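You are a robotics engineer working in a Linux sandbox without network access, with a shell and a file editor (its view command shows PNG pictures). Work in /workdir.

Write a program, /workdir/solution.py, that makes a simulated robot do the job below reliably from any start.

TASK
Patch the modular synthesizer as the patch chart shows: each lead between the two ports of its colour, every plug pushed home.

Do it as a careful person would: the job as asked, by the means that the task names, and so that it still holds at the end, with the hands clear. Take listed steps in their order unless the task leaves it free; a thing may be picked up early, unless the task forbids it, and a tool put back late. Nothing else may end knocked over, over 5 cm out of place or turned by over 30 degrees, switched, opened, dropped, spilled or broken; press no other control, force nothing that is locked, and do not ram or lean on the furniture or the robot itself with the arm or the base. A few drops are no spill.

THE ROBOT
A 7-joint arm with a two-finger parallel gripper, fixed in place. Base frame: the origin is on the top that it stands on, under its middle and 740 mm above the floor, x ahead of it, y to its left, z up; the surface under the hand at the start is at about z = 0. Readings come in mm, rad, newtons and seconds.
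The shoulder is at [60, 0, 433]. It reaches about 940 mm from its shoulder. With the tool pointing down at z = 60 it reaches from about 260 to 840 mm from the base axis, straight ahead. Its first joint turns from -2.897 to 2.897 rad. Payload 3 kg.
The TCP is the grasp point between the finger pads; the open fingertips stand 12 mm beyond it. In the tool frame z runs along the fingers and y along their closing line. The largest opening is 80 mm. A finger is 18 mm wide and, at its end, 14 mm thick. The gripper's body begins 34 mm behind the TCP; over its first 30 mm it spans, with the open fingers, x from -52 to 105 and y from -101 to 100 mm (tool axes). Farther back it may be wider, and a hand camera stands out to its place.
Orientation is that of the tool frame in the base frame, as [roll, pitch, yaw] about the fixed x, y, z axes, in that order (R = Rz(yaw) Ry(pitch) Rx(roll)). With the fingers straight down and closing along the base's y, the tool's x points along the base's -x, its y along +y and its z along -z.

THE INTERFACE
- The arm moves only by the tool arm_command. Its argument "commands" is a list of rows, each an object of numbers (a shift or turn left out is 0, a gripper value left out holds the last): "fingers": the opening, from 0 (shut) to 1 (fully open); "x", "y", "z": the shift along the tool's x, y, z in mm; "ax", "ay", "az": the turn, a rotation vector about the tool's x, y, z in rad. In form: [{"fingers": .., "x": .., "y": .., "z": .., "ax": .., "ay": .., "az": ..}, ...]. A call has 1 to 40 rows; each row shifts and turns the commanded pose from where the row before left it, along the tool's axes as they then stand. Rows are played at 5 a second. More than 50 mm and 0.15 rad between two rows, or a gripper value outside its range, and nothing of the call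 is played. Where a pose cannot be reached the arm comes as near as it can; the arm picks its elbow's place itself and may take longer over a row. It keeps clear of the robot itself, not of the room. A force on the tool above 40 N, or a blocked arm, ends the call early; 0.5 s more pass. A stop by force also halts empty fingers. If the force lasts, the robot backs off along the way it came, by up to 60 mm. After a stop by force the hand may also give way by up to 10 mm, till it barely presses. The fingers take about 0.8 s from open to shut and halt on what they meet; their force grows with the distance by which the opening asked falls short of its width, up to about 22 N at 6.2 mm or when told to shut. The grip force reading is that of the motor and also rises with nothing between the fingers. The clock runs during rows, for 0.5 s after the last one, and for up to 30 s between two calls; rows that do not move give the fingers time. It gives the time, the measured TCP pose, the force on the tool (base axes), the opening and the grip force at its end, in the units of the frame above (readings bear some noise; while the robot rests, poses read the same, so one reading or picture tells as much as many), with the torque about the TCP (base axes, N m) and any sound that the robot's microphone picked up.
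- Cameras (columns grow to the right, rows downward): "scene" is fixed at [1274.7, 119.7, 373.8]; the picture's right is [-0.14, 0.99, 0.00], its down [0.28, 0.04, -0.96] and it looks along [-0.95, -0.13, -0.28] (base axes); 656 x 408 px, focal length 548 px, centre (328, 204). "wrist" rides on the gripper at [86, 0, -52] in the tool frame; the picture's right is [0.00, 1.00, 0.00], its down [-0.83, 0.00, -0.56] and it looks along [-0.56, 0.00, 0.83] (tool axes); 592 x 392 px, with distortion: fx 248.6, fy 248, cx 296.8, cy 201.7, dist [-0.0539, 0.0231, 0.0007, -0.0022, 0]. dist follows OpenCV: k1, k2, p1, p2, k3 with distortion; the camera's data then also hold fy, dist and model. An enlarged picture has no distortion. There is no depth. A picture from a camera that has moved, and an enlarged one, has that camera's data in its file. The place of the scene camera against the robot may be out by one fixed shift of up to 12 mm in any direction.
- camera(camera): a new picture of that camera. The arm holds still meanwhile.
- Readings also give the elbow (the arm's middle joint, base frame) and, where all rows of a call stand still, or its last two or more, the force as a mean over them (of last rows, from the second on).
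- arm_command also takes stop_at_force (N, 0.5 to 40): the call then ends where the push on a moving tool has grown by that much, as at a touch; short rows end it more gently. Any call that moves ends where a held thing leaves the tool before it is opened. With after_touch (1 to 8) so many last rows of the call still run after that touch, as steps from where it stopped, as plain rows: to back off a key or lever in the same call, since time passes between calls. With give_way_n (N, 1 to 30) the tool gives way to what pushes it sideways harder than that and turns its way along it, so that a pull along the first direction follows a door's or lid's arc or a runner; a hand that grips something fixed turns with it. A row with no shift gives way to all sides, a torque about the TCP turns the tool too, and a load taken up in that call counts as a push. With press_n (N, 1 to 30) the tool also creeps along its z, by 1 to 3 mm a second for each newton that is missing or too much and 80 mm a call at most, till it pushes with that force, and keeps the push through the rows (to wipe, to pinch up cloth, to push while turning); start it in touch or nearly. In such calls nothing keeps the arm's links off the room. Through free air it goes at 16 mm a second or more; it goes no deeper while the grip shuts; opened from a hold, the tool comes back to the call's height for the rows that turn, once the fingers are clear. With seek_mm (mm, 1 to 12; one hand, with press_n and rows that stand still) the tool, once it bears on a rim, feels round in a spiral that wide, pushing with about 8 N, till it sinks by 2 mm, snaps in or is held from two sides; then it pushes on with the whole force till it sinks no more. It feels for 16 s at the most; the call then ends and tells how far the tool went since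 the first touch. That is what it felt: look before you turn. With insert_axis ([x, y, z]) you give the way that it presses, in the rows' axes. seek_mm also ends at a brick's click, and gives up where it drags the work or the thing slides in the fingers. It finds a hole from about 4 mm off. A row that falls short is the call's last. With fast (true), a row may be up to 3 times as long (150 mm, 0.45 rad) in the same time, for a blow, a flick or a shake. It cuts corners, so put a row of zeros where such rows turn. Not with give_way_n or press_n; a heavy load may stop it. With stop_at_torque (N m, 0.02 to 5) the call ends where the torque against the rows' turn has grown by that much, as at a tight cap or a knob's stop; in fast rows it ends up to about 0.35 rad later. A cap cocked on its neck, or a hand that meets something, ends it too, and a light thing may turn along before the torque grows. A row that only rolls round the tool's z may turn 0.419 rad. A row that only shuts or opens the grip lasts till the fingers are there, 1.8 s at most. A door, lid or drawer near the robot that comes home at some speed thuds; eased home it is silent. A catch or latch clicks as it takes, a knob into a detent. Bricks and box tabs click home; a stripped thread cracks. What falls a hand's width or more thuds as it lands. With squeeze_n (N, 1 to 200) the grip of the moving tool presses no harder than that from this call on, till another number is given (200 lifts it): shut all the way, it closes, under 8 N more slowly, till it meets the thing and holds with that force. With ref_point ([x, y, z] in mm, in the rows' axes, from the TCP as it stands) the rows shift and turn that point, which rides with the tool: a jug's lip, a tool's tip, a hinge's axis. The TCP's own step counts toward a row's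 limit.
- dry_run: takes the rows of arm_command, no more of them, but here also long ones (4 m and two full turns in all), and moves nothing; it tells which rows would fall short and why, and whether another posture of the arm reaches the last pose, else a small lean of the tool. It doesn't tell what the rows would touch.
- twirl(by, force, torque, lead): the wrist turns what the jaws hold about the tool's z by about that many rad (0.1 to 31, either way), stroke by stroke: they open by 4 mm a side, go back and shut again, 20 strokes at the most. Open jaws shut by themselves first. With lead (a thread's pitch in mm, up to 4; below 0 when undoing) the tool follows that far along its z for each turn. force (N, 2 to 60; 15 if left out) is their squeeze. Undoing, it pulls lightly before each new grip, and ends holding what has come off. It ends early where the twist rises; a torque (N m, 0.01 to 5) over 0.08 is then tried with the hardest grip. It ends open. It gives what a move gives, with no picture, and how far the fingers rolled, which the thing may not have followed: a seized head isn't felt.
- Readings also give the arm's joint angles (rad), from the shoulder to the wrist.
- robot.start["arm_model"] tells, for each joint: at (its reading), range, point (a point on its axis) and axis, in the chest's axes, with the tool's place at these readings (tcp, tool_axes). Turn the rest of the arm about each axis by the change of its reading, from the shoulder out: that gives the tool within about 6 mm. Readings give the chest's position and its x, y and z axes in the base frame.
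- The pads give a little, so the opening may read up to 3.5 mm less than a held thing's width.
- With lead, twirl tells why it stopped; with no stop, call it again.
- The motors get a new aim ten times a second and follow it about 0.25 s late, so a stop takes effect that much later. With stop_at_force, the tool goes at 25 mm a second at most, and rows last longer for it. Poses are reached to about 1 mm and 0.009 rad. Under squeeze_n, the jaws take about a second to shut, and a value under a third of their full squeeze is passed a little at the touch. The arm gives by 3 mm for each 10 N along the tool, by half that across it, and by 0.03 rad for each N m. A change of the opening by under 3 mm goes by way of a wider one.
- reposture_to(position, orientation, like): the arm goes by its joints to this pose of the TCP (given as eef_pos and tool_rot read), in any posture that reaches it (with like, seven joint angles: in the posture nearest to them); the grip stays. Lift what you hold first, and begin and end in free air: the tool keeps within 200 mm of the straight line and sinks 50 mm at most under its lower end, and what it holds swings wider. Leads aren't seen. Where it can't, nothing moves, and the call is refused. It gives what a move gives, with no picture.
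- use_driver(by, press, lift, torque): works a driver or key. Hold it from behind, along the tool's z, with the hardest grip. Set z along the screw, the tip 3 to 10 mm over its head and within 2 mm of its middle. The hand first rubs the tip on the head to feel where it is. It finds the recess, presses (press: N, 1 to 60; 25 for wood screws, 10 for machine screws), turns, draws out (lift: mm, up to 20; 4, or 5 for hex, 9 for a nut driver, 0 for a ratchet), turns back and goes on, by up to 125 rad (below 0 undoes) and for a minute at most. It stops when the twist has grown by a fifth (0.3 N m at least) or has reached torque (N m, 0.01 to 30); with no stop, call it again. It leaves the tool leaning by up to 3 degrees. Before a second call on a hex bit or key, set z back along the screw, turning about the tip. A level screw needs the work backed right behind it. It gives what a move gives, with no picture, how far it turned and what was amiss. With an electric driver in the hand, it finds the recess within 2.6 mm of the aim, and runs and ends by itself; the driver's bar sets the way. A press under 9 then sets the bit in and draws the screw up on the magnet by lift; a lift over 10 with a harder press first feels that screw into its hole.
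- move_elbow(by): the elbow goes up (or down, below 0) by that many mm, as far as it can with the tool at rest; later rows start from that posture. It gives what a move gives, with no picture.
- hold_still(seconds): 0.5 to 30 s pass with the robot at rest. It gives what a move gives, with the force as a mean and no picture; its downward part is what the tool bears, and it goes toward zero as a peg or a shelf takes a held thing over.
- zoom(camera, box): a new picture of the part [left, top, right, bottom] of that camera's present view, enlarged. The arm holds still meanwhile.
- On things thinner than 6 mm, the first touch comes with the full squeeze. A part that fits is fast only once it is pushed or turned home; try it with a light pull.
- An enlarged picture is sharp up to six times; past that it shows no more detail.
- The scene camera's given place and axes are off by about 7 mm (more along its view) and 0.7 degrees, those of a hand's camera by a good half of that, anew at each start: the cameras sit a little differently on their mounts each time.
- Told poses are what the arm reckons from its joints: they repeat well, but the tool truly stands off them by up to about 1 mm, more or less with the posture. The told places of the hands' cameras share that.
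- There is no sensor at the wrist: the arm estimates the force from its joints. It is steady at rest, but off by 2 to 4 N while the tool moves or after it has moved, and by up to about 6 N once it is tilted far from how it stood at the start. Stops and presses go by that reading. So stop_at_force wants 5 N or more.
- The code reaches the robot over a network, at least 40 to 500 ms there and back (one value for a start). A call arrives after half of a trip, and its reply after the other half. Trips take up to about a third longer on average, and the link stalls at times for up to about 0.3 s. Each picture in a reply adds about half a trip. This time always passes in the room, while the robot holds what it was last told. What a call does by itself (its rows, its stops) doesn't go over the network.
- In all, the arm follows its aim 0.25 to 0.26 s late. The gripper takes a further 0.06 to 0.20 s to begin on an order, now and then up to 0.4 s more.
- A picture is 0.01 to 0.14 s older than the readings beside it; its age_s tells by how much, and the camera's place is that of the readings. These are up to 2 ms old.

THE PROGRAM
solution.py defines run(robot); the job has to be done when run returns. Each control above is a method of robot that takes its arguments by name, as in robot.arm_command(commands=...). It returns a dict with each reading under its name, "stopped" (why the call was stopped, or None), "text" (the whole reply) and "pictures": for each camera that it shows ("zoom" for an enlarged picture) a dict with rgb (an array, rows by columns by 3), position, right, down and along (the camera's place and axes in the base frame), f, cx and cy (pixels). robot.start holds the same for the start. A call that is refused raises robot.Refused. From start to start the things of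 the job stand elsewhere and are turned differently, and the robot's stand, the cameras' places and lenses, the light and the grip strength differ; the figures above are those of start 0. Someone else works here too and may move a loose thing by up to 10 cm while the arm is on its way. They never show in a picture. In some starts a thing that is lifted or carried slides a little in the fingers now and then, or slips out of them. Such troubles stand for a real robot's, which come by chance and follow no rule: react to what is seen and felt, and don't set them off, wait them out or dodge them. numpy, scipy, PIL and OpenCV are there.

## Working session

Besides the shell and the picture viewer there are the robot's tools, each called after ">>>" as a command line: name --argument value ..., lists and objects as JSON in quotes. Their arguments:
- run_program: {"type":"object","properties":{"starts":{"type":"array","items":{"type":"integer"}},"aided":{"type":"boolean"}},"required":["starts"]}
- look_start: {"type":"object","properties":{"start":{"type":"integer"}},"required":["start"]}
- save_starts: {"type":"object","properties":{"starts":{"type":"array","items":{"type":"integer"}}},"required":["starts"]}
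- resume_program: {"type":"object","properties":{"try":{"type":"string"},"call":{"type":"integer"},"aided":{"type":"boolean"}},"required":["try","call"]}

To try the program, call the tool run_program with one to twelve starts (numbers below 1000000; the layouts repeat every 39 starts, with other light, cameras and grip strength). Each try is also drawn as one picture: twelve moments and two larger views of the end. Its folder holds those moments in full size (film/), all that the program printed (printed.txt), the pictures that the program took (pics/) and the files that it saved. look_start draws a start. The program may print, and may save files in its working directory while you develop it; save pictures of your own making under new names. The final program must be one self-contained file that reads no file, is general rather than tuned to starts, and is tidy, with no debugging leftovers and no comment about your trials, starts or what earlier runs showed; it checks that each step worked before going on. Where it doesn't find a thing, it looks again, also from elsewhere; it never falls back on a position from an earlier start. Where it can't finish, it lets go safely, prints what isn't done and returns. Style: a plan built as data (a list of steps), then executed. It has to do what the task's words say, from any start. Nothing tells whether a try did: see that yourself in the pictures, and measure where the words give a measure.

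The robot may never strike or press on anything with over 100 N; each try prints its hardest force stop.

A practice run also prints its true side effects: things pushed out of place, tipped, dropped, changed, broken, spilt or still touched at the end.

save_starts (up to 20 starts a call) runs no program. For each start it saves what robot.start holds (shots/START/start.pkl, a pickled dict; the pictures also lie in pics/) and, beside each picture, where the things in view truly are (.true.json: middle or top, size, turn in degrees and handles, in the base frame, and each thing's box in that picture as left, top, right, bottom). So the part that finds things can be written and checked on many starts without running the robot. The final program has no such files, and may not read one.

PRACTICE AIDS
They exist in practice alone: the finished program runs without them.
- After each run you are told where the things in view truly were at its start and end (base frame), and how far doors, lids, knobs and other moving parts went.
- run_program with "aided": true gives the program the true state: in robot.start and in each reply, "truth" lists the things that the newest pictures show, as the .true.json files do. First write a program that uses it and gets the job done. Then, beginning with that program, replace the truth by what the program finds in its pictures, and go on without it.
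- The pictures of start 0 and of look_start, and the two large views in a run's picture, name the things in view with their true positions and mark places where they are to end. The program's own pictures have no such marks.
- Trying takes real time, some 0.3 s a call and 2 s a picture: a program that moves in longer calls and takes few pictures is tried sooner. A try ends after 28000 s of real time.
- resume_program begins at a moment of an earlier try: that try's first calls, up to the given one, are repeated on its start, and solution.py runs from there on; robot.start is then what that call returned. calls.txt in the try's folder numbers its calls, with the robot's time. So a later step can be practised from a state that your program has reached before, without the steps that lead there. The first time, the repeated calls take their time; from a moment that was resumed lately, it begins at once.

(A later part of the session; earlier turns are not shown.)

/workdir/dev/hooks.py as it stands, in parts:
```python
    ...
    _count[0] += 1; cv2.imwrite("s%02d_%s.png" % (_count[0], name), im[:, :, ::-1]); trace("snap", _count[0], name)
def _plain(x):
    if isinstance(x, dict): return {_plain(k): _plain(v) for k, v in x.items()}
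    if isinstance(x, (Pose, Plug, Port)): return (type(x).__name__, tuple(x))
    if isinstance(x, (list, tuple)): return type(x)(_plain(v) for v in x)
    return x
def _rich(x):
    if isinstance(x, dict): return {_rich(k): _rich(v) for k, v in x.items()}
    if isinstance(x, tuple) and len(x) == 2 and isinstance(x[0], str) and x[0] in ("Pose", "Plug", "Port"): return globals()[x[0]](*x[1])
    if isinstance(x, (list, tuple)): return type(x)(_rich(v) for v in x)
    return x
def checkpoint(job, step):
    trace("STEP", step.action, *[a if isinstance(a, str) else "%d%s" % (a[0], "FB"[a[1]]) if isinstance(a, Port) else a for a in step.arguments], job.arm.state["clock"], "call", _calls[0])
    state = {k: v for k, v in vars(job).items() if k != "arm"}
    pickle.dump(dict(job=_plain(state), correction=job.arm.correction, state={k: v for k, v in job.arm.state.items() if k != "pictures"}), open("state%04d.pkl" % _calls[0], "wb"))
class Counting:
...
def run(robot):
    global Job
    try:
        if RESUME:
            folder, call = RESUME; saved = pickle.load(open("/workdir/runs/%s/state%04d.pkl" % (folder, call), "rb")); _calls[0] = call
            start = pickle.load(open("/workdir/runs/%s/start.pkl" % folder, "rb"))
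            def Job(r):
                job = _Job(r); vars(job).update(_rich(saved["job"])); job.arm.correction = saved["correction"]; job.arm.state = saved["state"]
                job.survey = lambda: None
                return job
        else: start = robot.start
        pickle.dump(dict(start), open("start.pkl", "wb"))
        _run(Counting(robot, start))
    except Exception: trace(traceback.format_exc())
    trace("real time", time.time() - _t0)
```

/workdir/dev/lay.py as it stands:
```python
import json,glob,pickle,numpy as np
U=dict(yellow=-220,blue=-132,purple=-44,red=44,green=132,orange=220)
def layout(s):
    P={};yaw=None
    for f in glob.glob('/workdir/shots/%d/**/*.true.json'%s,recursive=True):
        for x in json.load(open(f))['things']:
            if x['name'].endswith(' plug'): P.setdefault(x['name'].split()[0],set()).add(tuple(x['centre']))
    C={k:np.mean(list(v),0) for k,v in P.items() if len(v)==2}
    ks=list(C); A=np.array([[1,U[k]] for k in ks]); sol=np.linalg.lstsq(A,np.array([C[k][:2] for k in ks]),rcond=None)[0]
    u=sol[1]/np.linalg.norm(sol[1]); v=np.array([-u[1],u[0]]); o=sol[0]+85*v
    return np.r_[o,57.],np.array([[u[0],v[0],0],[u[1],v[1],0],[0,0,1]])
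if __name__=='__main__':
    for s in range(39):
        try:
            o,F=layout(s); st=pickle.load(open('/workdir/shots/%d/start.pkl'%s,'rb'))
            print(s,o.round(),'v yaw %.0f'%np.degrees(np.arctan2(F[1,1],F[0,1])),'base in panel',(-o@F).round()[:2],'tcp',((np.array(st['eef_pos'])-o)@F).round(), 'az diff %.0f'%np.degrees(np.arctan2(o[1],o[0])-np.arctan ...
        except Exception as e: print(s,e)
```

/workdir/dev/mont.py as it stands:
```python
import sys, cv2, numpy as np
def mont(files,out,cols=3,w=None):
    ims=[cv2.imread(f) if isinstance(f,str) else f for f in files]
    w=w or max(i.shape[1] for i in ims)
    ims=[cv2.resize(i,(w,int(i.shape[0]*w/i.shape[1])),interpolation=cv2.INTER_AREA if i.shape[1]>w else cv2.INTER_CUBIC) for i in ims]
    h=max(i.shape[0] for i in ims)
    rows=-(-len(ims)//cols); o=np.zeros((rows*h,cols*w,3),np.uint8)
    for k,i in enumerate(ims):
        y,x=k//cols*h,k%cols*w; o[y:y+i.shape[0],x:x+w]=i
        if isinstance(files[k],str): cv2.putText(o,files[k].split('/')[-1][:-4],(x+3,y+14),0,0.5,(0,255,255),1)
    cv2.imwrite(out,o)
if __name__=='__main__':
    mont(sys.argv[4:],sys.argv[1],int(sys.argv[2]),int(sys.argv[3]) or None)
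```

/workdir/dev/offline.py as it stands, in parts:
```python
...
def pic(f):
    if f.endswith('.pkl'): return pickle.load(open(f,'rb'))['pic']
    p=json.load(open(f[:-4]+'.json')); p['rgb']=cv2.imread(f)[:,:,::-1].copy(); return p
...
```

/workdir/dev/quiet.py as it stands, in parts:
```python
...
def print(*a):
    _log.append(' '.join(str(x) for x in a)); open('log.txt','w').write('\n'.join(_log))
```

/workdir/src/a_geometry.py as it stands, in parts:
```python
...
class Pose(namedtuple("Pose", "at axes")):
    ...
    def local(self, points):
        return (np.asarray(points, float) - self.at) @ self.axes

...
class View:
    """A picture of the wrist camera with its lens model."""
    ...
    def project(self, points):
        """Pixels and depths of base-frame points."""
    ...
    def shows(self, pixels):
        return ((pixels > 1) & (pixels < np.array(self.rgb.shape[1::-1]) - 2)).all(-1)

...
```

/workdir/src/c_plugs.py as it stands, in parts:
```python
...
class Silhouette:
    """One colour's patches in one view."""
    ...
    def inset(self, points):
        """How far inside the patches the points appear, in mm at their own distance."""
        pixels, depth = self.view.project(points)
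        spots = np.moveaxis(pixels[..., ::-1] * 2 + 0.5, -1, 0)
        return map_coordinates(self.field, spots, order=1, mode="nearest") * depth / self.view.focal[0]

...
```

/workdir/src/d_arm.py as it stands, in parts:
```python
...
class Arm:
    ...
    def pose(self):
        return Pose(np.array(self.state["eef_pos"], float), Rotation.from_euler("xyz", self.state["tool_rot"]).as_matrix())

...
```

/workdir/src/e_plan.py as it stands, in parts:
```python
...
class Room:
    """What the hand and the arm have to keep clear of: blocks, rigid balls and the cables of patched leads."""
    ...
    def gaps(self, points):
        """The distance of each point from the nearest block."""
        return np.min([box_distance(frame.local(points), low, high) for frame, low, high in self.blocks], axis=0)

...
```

View /tmp/m1.png

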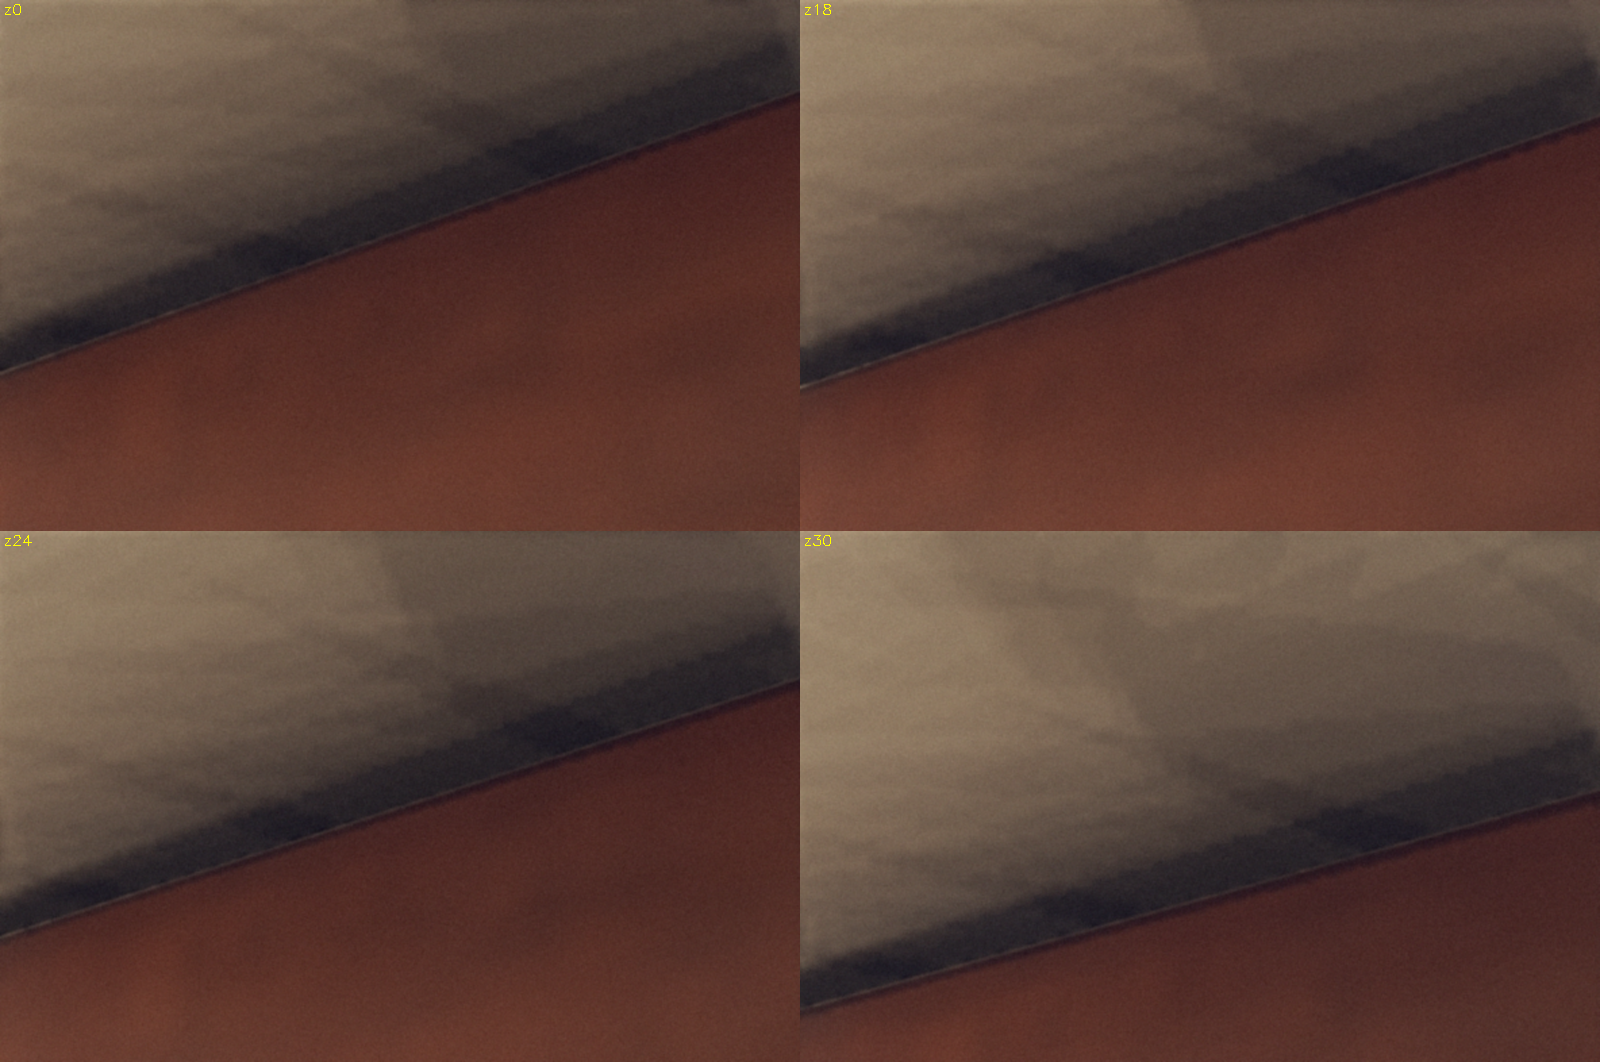

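```bash
cd /workdir; cat dev/offline.py dev/t10.py dev/mock.py; ls runs/016_start13/pics | grep png | tr '\n' ' ' | cut -c1-1500; sed -n '/snap 37/,/snap 38/p' runs/016_start13/log.txt | cut -c1-170;  sed -n '/STEP plug_in orange 4B 26/,/route none/p' runs/016_start6/log.txt | cut -c1-170
```

```text
import sys,glob,json,pickle,os,time
import numpy as np,cv2
np.set_printoptions(precision=2,suppress=True,linewidth=170)
def trace(*a): print(*[round(float(x),3) if isinstance(x,(float,np.floating)) else x for x in a])
exec(''.join(open(f).read() for f in sorted(glob.glob('/workdir/src/[a-z]_*.py'))))
def pic(f):
    if f.endswith('.pkl'): return pickle.load(open(f,'rb'))['pic']
    p=json.load(open(f[:-4]+'.json')); p['rgb']=cv2.imread(f)[:,:,::-1].copy(); return p
sys.path.insert(0,'/workdir/dev')
from lay import layout
def draw(sils,plugs,name='view/m.png',half=40,k=5,centres=None):
    rows=[]
    for j,p in enumerate(plugs):
        row=[]
        for s in sils:
            c=s.view.project(middle_of(p))[0]; M=np.array([[k,0,k*(half-c[0])],[0,k,k*(half-c[1])]],float)
            im=cv2.warpAffine(s.view.rgb,M,(2*half*k,2*half*k),flags=cv2.INTER_CUBIC)[:,:,::-1].copy()
            M2=np.array([[k/2,0,k*(half-c[0])-k/4],[0,k/2,k*(half-c[1])-k/4]],float); f=cv2.warpAffine(s.field,M2,im.shape[:2],borderValue=-9)
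            cs,_=cv2.findContours((f>0).astype(np.uint8),cv2.RETR_LIST,cv2.CHAIN_APPROX_NONE); cv2.drawContours(im,cs,-1,(255,255,255),1)
            P,cl=outline(p,s.view.pose.at)
            for u in s.view.project(P[cl])[0]: cv2.circle(im,tuple(int(round(t)) for t in (u-c+half)*k),2,(0,0,0),-1)
            row.append(im)
        rows.append(np.hstack(row))
    cv2.imwrite(name,np.vstack(rows))
exec(open('dev/offline.py').read())
U=dict(yellow=-220,blue=-132,purple=-44,red=44,green=132,orange=220)
def survey_views(run):
    fs=sorted(glob.glob(run+'/pics/*_wrist.png'))[2:9]
    views=[View(pic(f)) for f in fs]
    sc,panel=match_panel(views[0]); corr=np.zeros(6)
    for reach in (14,4): panel,corr=adjust_panel(views,panel,corr,reach)
    return views,panel,white_gains(views[:2],panel),corr
if __name__=='__main__':
  for run in ['runs/015_start%d'%s for s in (0,6,10,13)]:
    views,panel,gains,corr=survey_views(run); print(run,gains)
    for v in (views[1],views[6]):
        hsv=cv2.cvtColor((v.rgb/gains/255).astype(np.float32),cv2.COLOR_RGB2HSV)
        def at(P):
            px=v.project(panel.place(P))[0]; px=px[v.shows(px)].round().astype(int)
            if len(px)<3: return '-'
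            x=hsv[px[:,1],px[:,0]]; x[:,0]=(x[:,0]+40)%360-40; q=np.percentile(x,[5,50,95],axis=0); return 'h %3.0f %3.0f %3.0f s %.2f %.2f %.2f v %.2f'%(*q[:,0],*q[:,1],q[1,2])
        for c in ('orange','yellow','red','purple'):
            print('  %-7s'%c,at([[U[c]+d+a,-74-b,-40.5] for d in (-22,22) for a in (-2.5,0,2.5) for b in range(4,23,2)]),end=' | ' if c in('orange','red') else '\n')
        print('  wood   ',at([[s*x,y,-57] for s in (-1,1) for x in range(290,340,5) for y in range(-200,0,5)]),'|   mat    ',at([[x,-50,-46] for x in range(-250,250,3)]))
        print('  cheek  ',at([[s*174,y,0] for s in (-1,1) for y in range(-35,75,2)]))
"""offline mock: kinematics + planning only. usage: mock.py starts..."""
exec(open('/workdir/dev/offline.py').read())
VERB=os.environ.get('V')
def trace(*a):
    if a[0] in ('route','SETBACK','     try') or VERB: print('   ',*[round(float(x),2) if isinstance(x,(float,np.floating)) else x for x in a])
def snapshot(*a): pass
def checkpoint(*a): pass
PATCH=dict(red=((0,0),(1,0)),orange=((4,1),(5,0)),yellow=((1,1),(3,0)),green=((0,1),(2,0)),blue=((2,1),(4,0)),purple=((3,1),(5,1)))
U=dict(yellow=-220,blue=-132,purple=-44,red=44,green=132,orange=220)
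class Fake:
    class Refused(Exception): pass
    def __init__(s,st): s.start=st; s.L=Linkage(st); s.q=np.array([st['joint angles']]); s.t=0; s.n=0; s.w=80; s.worst=9
    def state(s):
        at,ax,_,_=s.L.forward(s.q); return dict(eef_pos=at[0],tool_rot=Rotation.from_matrix(ax[0]).as_euler('xyz'),stopped=None,text='snap',clock=s.t,gripper_width=9.6,ft_force=[0,0,0],**{'joint angles':s.q[0]})
    def arm_command(s,commands,**o):
        at,ax,_,_=s.L.forward(s.q); p=Pose(at[0],ax[0])
        if 'press_n' in o: p=p.shifted(-UP*16.5); s.t+=4
        for r in commands:
            p=p@Pose(np.array([r.get(k,0) for k in 'xyz']),turn([r.get(k,0) for k in ('ax','ay','az')]))
            for _ in range(2): s.q=s.L.towards(s.q,p)[0]
            s.worst=min(s.worst,s.L.margins(s.q)[0]); s.t+=.2
        s.t+=.8; return s.state()
    def reposture_to(s,position,orientation,like): s.q=np.array([like]); s.n+=1; s.t+=5; return s.state()
def mock(start,rng):
    st=pickle.load(open('/workdir/shots/%d/start.pkl'%start,'rb')); o,F=layout(start); panel=Pose(o,F); r=Fake(st); job=Job(r)
    job.arm.look=lambda:None
    job.arm.move(job.arm.pose.at_height(350)); b=azimuth(job.arm.pose.at)
    job.look_from([Pose(level(b)*370+UP*450,hand_axes(b+np.pi,.1))]); job.look_from([job.arm.looking(o+UP*330,azimuth(o)+np.pi)])
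    job.panel=panel
    job.look_from([job.arm.looking(panel.place(eye),job.backwards+sw,pi) for eye,sw,pi in (((0,-70,290),0,0),((90,-70,300),.25,.65),((0,-20,330),0,.75),((-90,-70,300),-.25,.65),((-130,-110,270),-.3,.15),((130,-110,270),.3,.15))])
    n=F@unit([rng.uniform(-.09,.03),-.86,.5]); job.chart=Pose(panel.place([rng.uniform(45,80),rng.uniform(242,251),160]),axes_from(n,np.cross(UP,n)))
    job.patch={c:tuple(Port(*p) for p in v) for c,v in PATCH.items()}
    job.loose={c:[Plug(panel.place([u+d,-74,-40.5]),F[:,1]) for d in (-22,22)] for c,u in U.items()}
    def loose_plugs(views,colour):
        P=job.loose[colour]
        if len(P)==2: return P,[]
        a=next(job.jack(p) for p,c in job.filled.items() if c==colour); tr=turn(UP*rng.uniform(-.25,.25))@P[0].axis; at=a+tr*rng.uniform(125,180); inc=np.radians(rng.uniform(15,55))
        l=panel.local(at); at[2]=(57 if abs(l[0])<179 and -41<l[1]<83 else 11)+1.5; ax=turn(UP*rng.uniform(-.5,.5))@tr*np.cos(inc)-UP*np.sin(inc)
        return [Plug(at-ax*14,ax)],[]
    job.loose_plugs=loose_plugs; job.measure=lambda c,h:h
    global fit_plug,Silhouette
    fit_plug=lambda s,p:(p,[1]); Silhouette=lambda *a:None
    for step in build_plan(job.patch):
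        t=time.time(); r.worst=9; t0=r.t
        if step.arguments: print('%-6s %d%s'%(step.arguments[0],step.arguments[1][0],'FB'[step.arguments[1][1]]),end='')
        try: getattr(job,step.action)(*step.arguments)
        except Setback as e:
            print('  FAIL',e); job.filled[step.arguments[1]]=step.arguments[0]; job.loose[step.arguments[0]]=[Plug(job.jack(step.arguments[1])-F[:,1]*150,-F[:,1])]
        if r.worst<.08 or time.time()-t>6: print('       margin %.2f cpu %.1f'%(r.worst,time.time()-t))
    print('sim time',round(r.t),'repostures',r.n)
if __name__=='__main__':
    for s in sys.argv[1:]:
        print('== start',s); mock(int(s),np.random.default_rng(int(s)))
000_scene.png 000_wrist.png 004_wrist.png 010_wrist.png 015_wrist.png 017_wrist.png 020_wrist.png 022_wrist.png 024_wrist.png 027_wrist.png 032_wrist.png 034_wrist.png 037_wrist.png 042_wrist.png 046_zoom.png 054_zoom.png 060_zoom.png 065_zoom.png 069_wrist.png 071_wrist.png 074_wrist.png 079_wrist.png 082_zoom.png 090_zoom.png 096_zoom.png 100_zoom.png 104_wrist.png 106_wrist.png 108_wrist.png 113_wrist.png 116_wrist.png 118_wrist.png 123_wrist.png 125_wrist.png 127_wrist.png 132_wrist.png 135_zoom.png 139_zoom.png 145_zoom.png 149_zoom.png 154_zoom.png 157_wrist.png 159_wrist.png 161_wrist.png 166_wrist.png 169_zoom.png 173_zoom.png 177_zoom.png 182_zoom.png 185_wrist.png 187_wrist.png 189_wrist.png 194_wrist.png 197_zoom.png 205_zoom.png 210_zoom.png 214_zoom.png 217_wrist.png 219_wrist.png 221_wrist.png 226_wrist.png 229_zoom.png 233_zoom.png 237_zoom.png 241_zoom.png 245_wrist.png 247_wrist.png 249_wrist.png 253_wrist.png 256_zoom.png 263_zoom.png 267_zoom.png 272_zoom.png 275_wrist.png 277_wrist.png 279_wrist.png 283_wrist.png 287_zoom.png 290_zoom.png 295_zoom.png 300_zoom.png 303_wrist.png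 305_wrist.png 307_wrist.png 311_wrist.png 314_zoom.png 321_zoom.png 325_zoom.png 329_zoom.png 333_wrist.png 335_wrist.png 337_wrist.png 341_wrist.png 344_zoom.png 346_zoom.png 353_wrist.png 355_wrist.png 357_wrist.png 361_wrist.png 364_zoom.png 368_zoom.png 377_zoom.png 379_zoom.png 389_zoom.png 391_zoom.png 397_wrist.png 399_wrist.png 401_wrist.png 405_wrist.png 408_zoom.png 412_zo
snap 37 in
  move [437. 508. 107.] 4 miss 0.4 0.001 F 2 [ 0.83  1.29  0.48  0.95 -0.85  1.79 -3.48] dq 0.01
  move [441. 475. 350.] 10 miss 221.3 0.826 F 5 [ 1.    1.48  0.44  0.47 -0.85  1.98 -3.64] dq 1.47
SETBACK a pose is out of reach
snap 38 setback
STEP plug_in orange 4B 26.2 call 23
  prepare 0.585 1.209 9.076
  move [369.  61. 350.] 3 miss 0.5 0.003 F 1 [ 0.69 -0.45 -0.21  2.74 -0.63  1.25 -0.71] dq 0.01
  move [369.  61. 236.] 3 miss 0.5 0.006 F 1 [ 0.65 -0.12 -0.24  2.79 -0.74  0.9  -0.53] dq 0.02
  move [456. 124. 271.] 3 miss 1.0 0.006 F 2 [ 0.68  0.05 -0.19  2.47 -0.6   1.03 -0.64] dq 0.01
  move [539.  57. 236.] 3 miss 1.7 0.003 F 1 [ 0.55  0.26 -0.28  2.31 -0.66  0.89 -0.77] dq 0.01
  move [539.  57. 350.] 3 miss 1.0 0.005 F 0 [ 0.56  0.02 -0.25  2.28 -0.62  1.13 -0.9 ] dq 0.01
  cand [250.74  82.2   14.64] [252.    76.8   17.64] [ 0.21 -0.88  0.41] [0.69 0.92 0.5 ]
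  cand [295.48  92.2   16.08] [294.25  95.7   13.37] [-0.25  0.78 -0.57] [0.46 0.69 0.25]
  cand [295.7   83.22  17.09] [293.14  86.57  11.49] [-0.37  0.49 -0.79] [0.41 0.68 0.36]
  cand [817.94 -92.46   3.15] [828.1  -96.37  -6.79] [ 0.72 -0.29 -0.63] [0.   0.86 0.73]
route none 0
```

```bash
cd /workdir; cat > dev/replay.py <<'E'
exec(open('/workdir/dev/offline.py').read())
_h=open('/workdir/dev/hooks.py').read(); exec(_h[_h.index('def _plain'):_h.index('def checkpoint')])
class Dummy:
    class Refused(Exception): pass
def load(run,call):
    r=Dummy(); r.start=pickle.load(open('/workdir/runs/%s/start.pkl'%run,'rb')); sv=pickle.load(open('/workdir/runs/%s/state%04d.pkl'%(run,call),'rb'))
    job=Job(r); vars(job).update(_rich(sv['job'])); job.arm.correction=sv['correction']; job.arm.state=sv['state']; return job
def views_of(job,run,nums): return [View(pic(glob.glob('/workdir/runs/%s/pics/%03d_*.png'%(run,n))[0]),job.arm.correction) for n in nums]
def states(run): return sorted(int(f[-8:-4]) for f in glob.glob('/workdir/runs/%s/state*.pkl'%run))
E
ls runs/016_start6/pics | grep png | tr '\n' ' ' | cut -c1-500; python3 dev/mont.py /tmp/m1.png 3 592 runs/016_start6/pics/03[2-7]_wrist.png runs/016_start13/pics/39[79]_wrist.png runs/016_start13/pics/401_wrist.png
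```

```text
000_scene.png 000_wrist.png 004_wrist.png 009_wrist.png 014_wrist.png 016_wrist.png 018_wrist.png 021_wrist.png 023_wrist.png 025_wrist.png 031_wrist.png 033_wrist.png 035_wrist.png 038_zoom.png 043_wrist.png 045_wrist.png 047_wrist.png 052_wrist.png 055_zoom.png 063_zoom.png 067_zoom.png 074_wrist.png 076_wrist.png 079_wrist.png 084_wrist.png 087_zoom.png 096_zoom.png 101_zoom.png 105_zoom.png 109_wrist.png 111_wrist.png 113_wrist.png 119_wrist.png 122_zoom.png 129_zoom.png 134_zoom.png 139_zoo
```

View /tmp/m1.png

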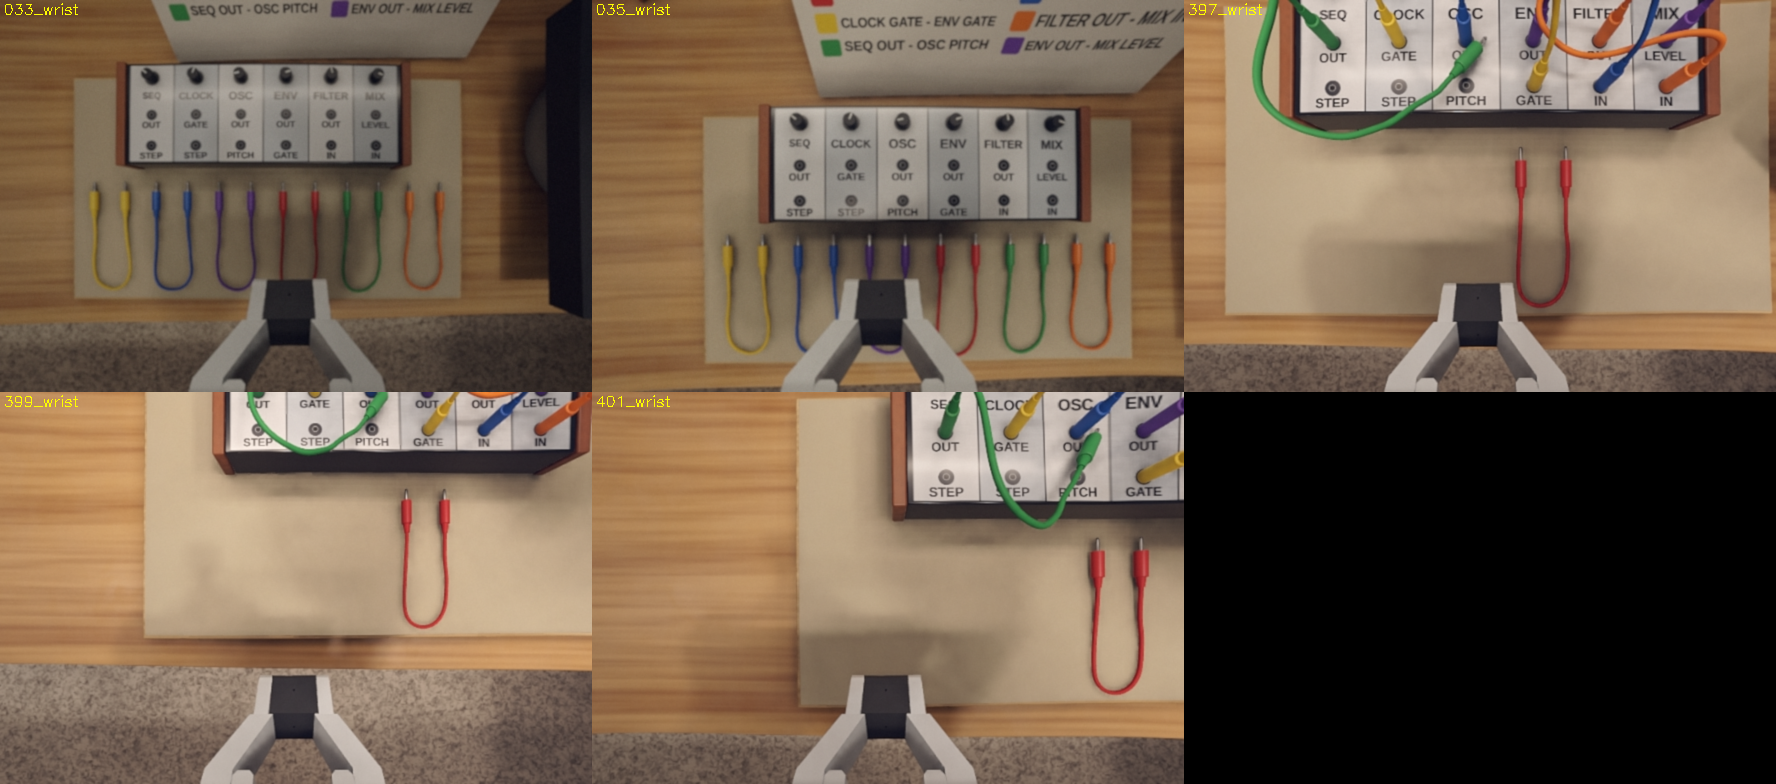

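```bash
cd /workdir; cat > dev/t11.py <<'E'
exec(open('/workdir/dev/replay.py').read())
def find_cable(silhouettes, wanted):
    """Points on the lead: where the middle of a thin patch in one view falls on such patches in the others."""
    found = [np.zeros((0, 3))]
    for silhouette in silhouettes:
        field = silhouette.field
        spots = np.argwhere((field > 0.2) & (field < 12) & (field > cv2.dilate(field, np.ones((3, 3))) - 0.2))
        spots = spots[np.unique(spots // 10, axis=0, return_index=True)[1]][:400]
        if len(spots):
            rays = silhouette.view.rays((spots[:, ::-1] - 0.5) / 2)
            points = silhouette.view.pose.at + rays[:, None] * np.arange(60, 460, 2)[:, None]
            insets = np.array([np.where(s.shows(points), s.inset(points), np.nan) for s in silhouettes])
            hits, misses = ((insets > -0.3) & (insets < 7)).sum(0), (insets < -1).sum(0)
            score = np.where(wanted(points) & (hits >= 3 + misses), hits - misses + np.nansum(np.minimum(insets, 2), 0) / 100, 0)
            found.append(points[np.arange(len(points)), score.argmax(1)][score.max(1) > 0])
    points = np.vstack(found)
    return points[np.unique(points // 6, axis=0, return_index=True)[1]]
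BGR=dict(red=(0,0,255),orange=(0,128,255),yellow=(0,255,255),green=(0,255,0),blue=(255,100,0),purple=(255,0,200))
def show(job,clouds,views,name):
    ims=[]
    for v in views:
        im=v.rgb[:,:,::-1].copy()
        for c,P in clouds.items():
            for u in v.project(P)[0]: cv2.circle(im,tuple(int(round(t)) for t in u),2,(0,0,0),-1); cv2.circle(im,tuple(int(round(t)) for t in u),1,BGR[c],-1)
        ims.append(cv2.resize(im,(640,400)))
    side=np.full((400,640,3),60,np.uint8)
    for c,P in clouds.items():
        for x,y,z in job.panel.local(P): cv2.circle(side,(int(400+y*1.6),int(300-z*1.6)),2,BGR[c],-1)
    cv2.rectangle(side,(400-66,300),(400+133,374),(200,200,200))
    return np.hstack(ims+[side])
if __name__=='__main__':
  rows=[]
  for run,call,nums,snap in (('016_start13',347,(397,399,401),None),('016_start13',286,(333,335,337),325),('016_start13',125,(157,159,161),154),('016_start6',116,(143,145,147),139)):
    job=load(run,call)
    try: views=views_of(job,run,nums)
    except Exception as e: print(sorted(os.listdir('runs/%s/pics'%run))[60:100]); continue
    bare=Room(job.panel,job.chart,floor=job.table); t=time.time()
    wanted=lambda p:(bare.gaps(p)>-1)&(p[...,2]<job.panel.at[2]+170)&(job.chart.local(p)[...,2]>10)
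    clouds={c:find_cable([Silhouette(v,c,job.gains) for v in views],wanted) for c in COLOURS}
    print(time.time()-t,{c:len(p) for c,p in clouds.items()})
    rows.append(show(job,clouds,[views[0]]+(views_of(job,run,[snap]) if snap else views[1:2]),''))
  cv2.imwrite('/tmp/m1.png',np.vstack(rows))
E
python3 dev/t11.py
```

```text
0.8885552883148193 {'red': 86, 'orange': 0, 'yellow': 9, 'green': 56, 'blue': 0, 'purple': 0}
0.8310141563415527 {'red': 89, 'orange': 3, 'yellow': 2, 'green': 48, 'blue': 3, 'purple': 0}
0.8761124610900879 {'red': 98, 'orange': 39, 'yellow': 0, 'green': 61, 'blue': 49, 'purple': 6}
['111_wrist.json', '111_wrist.png', '113_wrist.json', '113_wrist.png', '119_wrist.json', '119_wrist.png', '122_zoom.json', '122_zoom.png', '129_zoom.json', '129_zoom.png', '134_zoom.json', '134_zoom.png', '139_zoom.json', '139_zoom.png', '142_wrist.json', '142_wrist.png', '145_wrist.json', '145_wrist.png', '147_wrist.json', '147_wrist.png', '149_zoom.json', '149_zoom.png', '153_wrist.json', '153_wrist.png', '156_wrist.json', '156_wrist.png', '158_wrist.json', '158_wrist.png', '160_zoom.json', '160_zoom.png', '164_wrist.json', '164_wrist.png', '167_wrist.json', '167_wrist.png', '169_wrist.json', '169_wrist.png', '173_wrist.json', '173_wrist.png', '177_zoom.json', '177_zoom.png']
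```

View /tmp/m1.png

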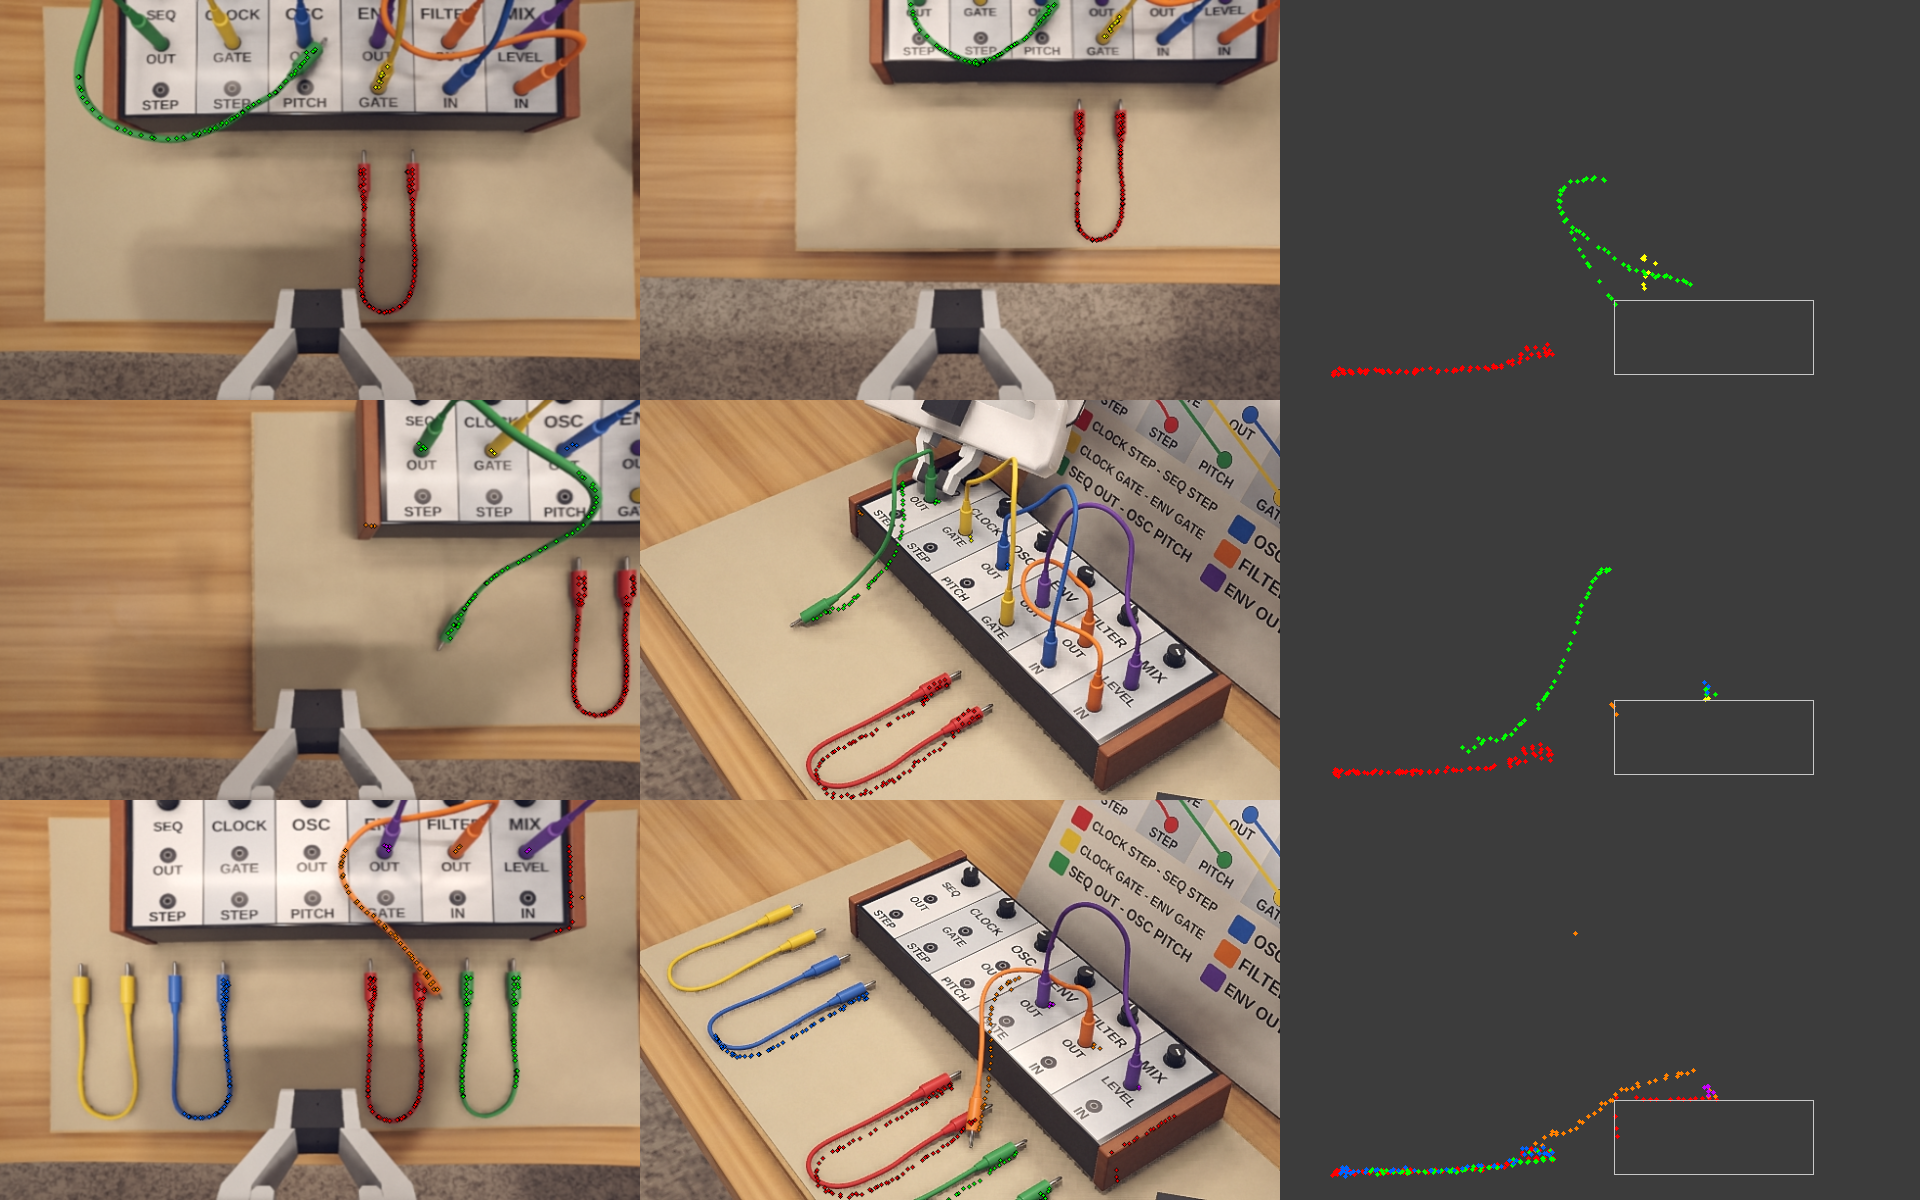

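```bash
cd /workdir; for r in 014_start0 014_start6 014_start10 014_start13 015_start0 015_start6 015_start10 015_start13; do echo "== $r"; grep 'STEP\|^route\|SETBACK\|^seek' runs/$r/log.txt | cut -c1-90 | awk '/STEP/{printf "\n%s %s:", $3,$4; next} /^route/{printf " (%s %s %s)", $3,$5,$7; next} /^seek/{printf " %s", $NF; next} {printf " [%s]", substr($0,9,28)}' | head -12; echo; done
```

```text
== 014_start0

arguments=()) 0.0:
arguments=('orange', Port(column=4,: [a pose is out of reach]
== 014_start6

arguments=()) 0.0: [the chart couldn't be read]
arguments=()) 27.9: [the chart couldn't be read]
arguments=()) 57.5:
arguments=('purple', Port(column=5,: True [a pose is out of reach]
== 014_start10

arguments=()) 0.0: [the chart couldn't be read]
arguments=()) 30.2: [the chart couldn't be read]
arguments=()) 65.2: [the chart couldn't be read]
== 014_start13

arguments=()) 0.0:
arguments=('orange', Port(column=4,: [the orange plug isn't in the]
arguments=('orange', Port(column=4,: True
arguments=('orange', Port(column=5,: [a pose is out of reach]
== 015_start0

arguments=()) 0.0:
arguments=('purple', Port(column=5,: (40 40 [2.86) True
arguments=('purple', Port(column=3,: (-62 -180 [0.39) False False False [the purple plug didn't go ho]
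arguments=('purple', Port(column=3,: (-62 -180 [2.7) True
arguments=('orange', Port(column=4,: [a move was stopped (stopped ]
arguments=('orange', Port(column=4,: (-62 -180 [0.87) [the orange plug has moved]
arguments=('orange', Port(column=4,: [no way was found to grip the]
== 015_start6

arguments=()) 0.0:
arguments=('purple', Port(column=5,: (40 40 [3.37) True
arguments=('purple', Port(column=3,: (-62 -180 [0.39) True
arguments=('orange', Port(column=4,: (48 -170 [2.23) [the arm can't change its pos]
arguments=('orange', Port(column=4,: [no way was found to grip the]
arguments=('orange', Port(column=4,: (43 -170 [1.29) [the arm can't change its pos]
== 015_start10

arguments=()) 0.0:
arguments=('purple', Port(column=5,: (43 40 [1.73) True
arguments=('purple', Port(column=3,: (43 170 [1.76) True
arguments=('orange', Port(column=4,: [no way was found to grip the]
arguments=('orange', Port(column=4,: [no way was found to grip the]
arguments=('orange', Port(column=4,: [no way was found to grip the]
== 015_start13

arguments=()) 0.0:
arguments=('purple', Port(column=5,: (40 40 [3.06) True
arguments=('purple', Port(column=3,: (-62 -180 [0.39) False
arguments=('orange', Port(column=4,: [no way was found to grip the]
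arguments=('orange', Port(column=4,: [no way was found to grip the]
arguments=('orange', Port(column=4,: [no way was found to grip the]
```

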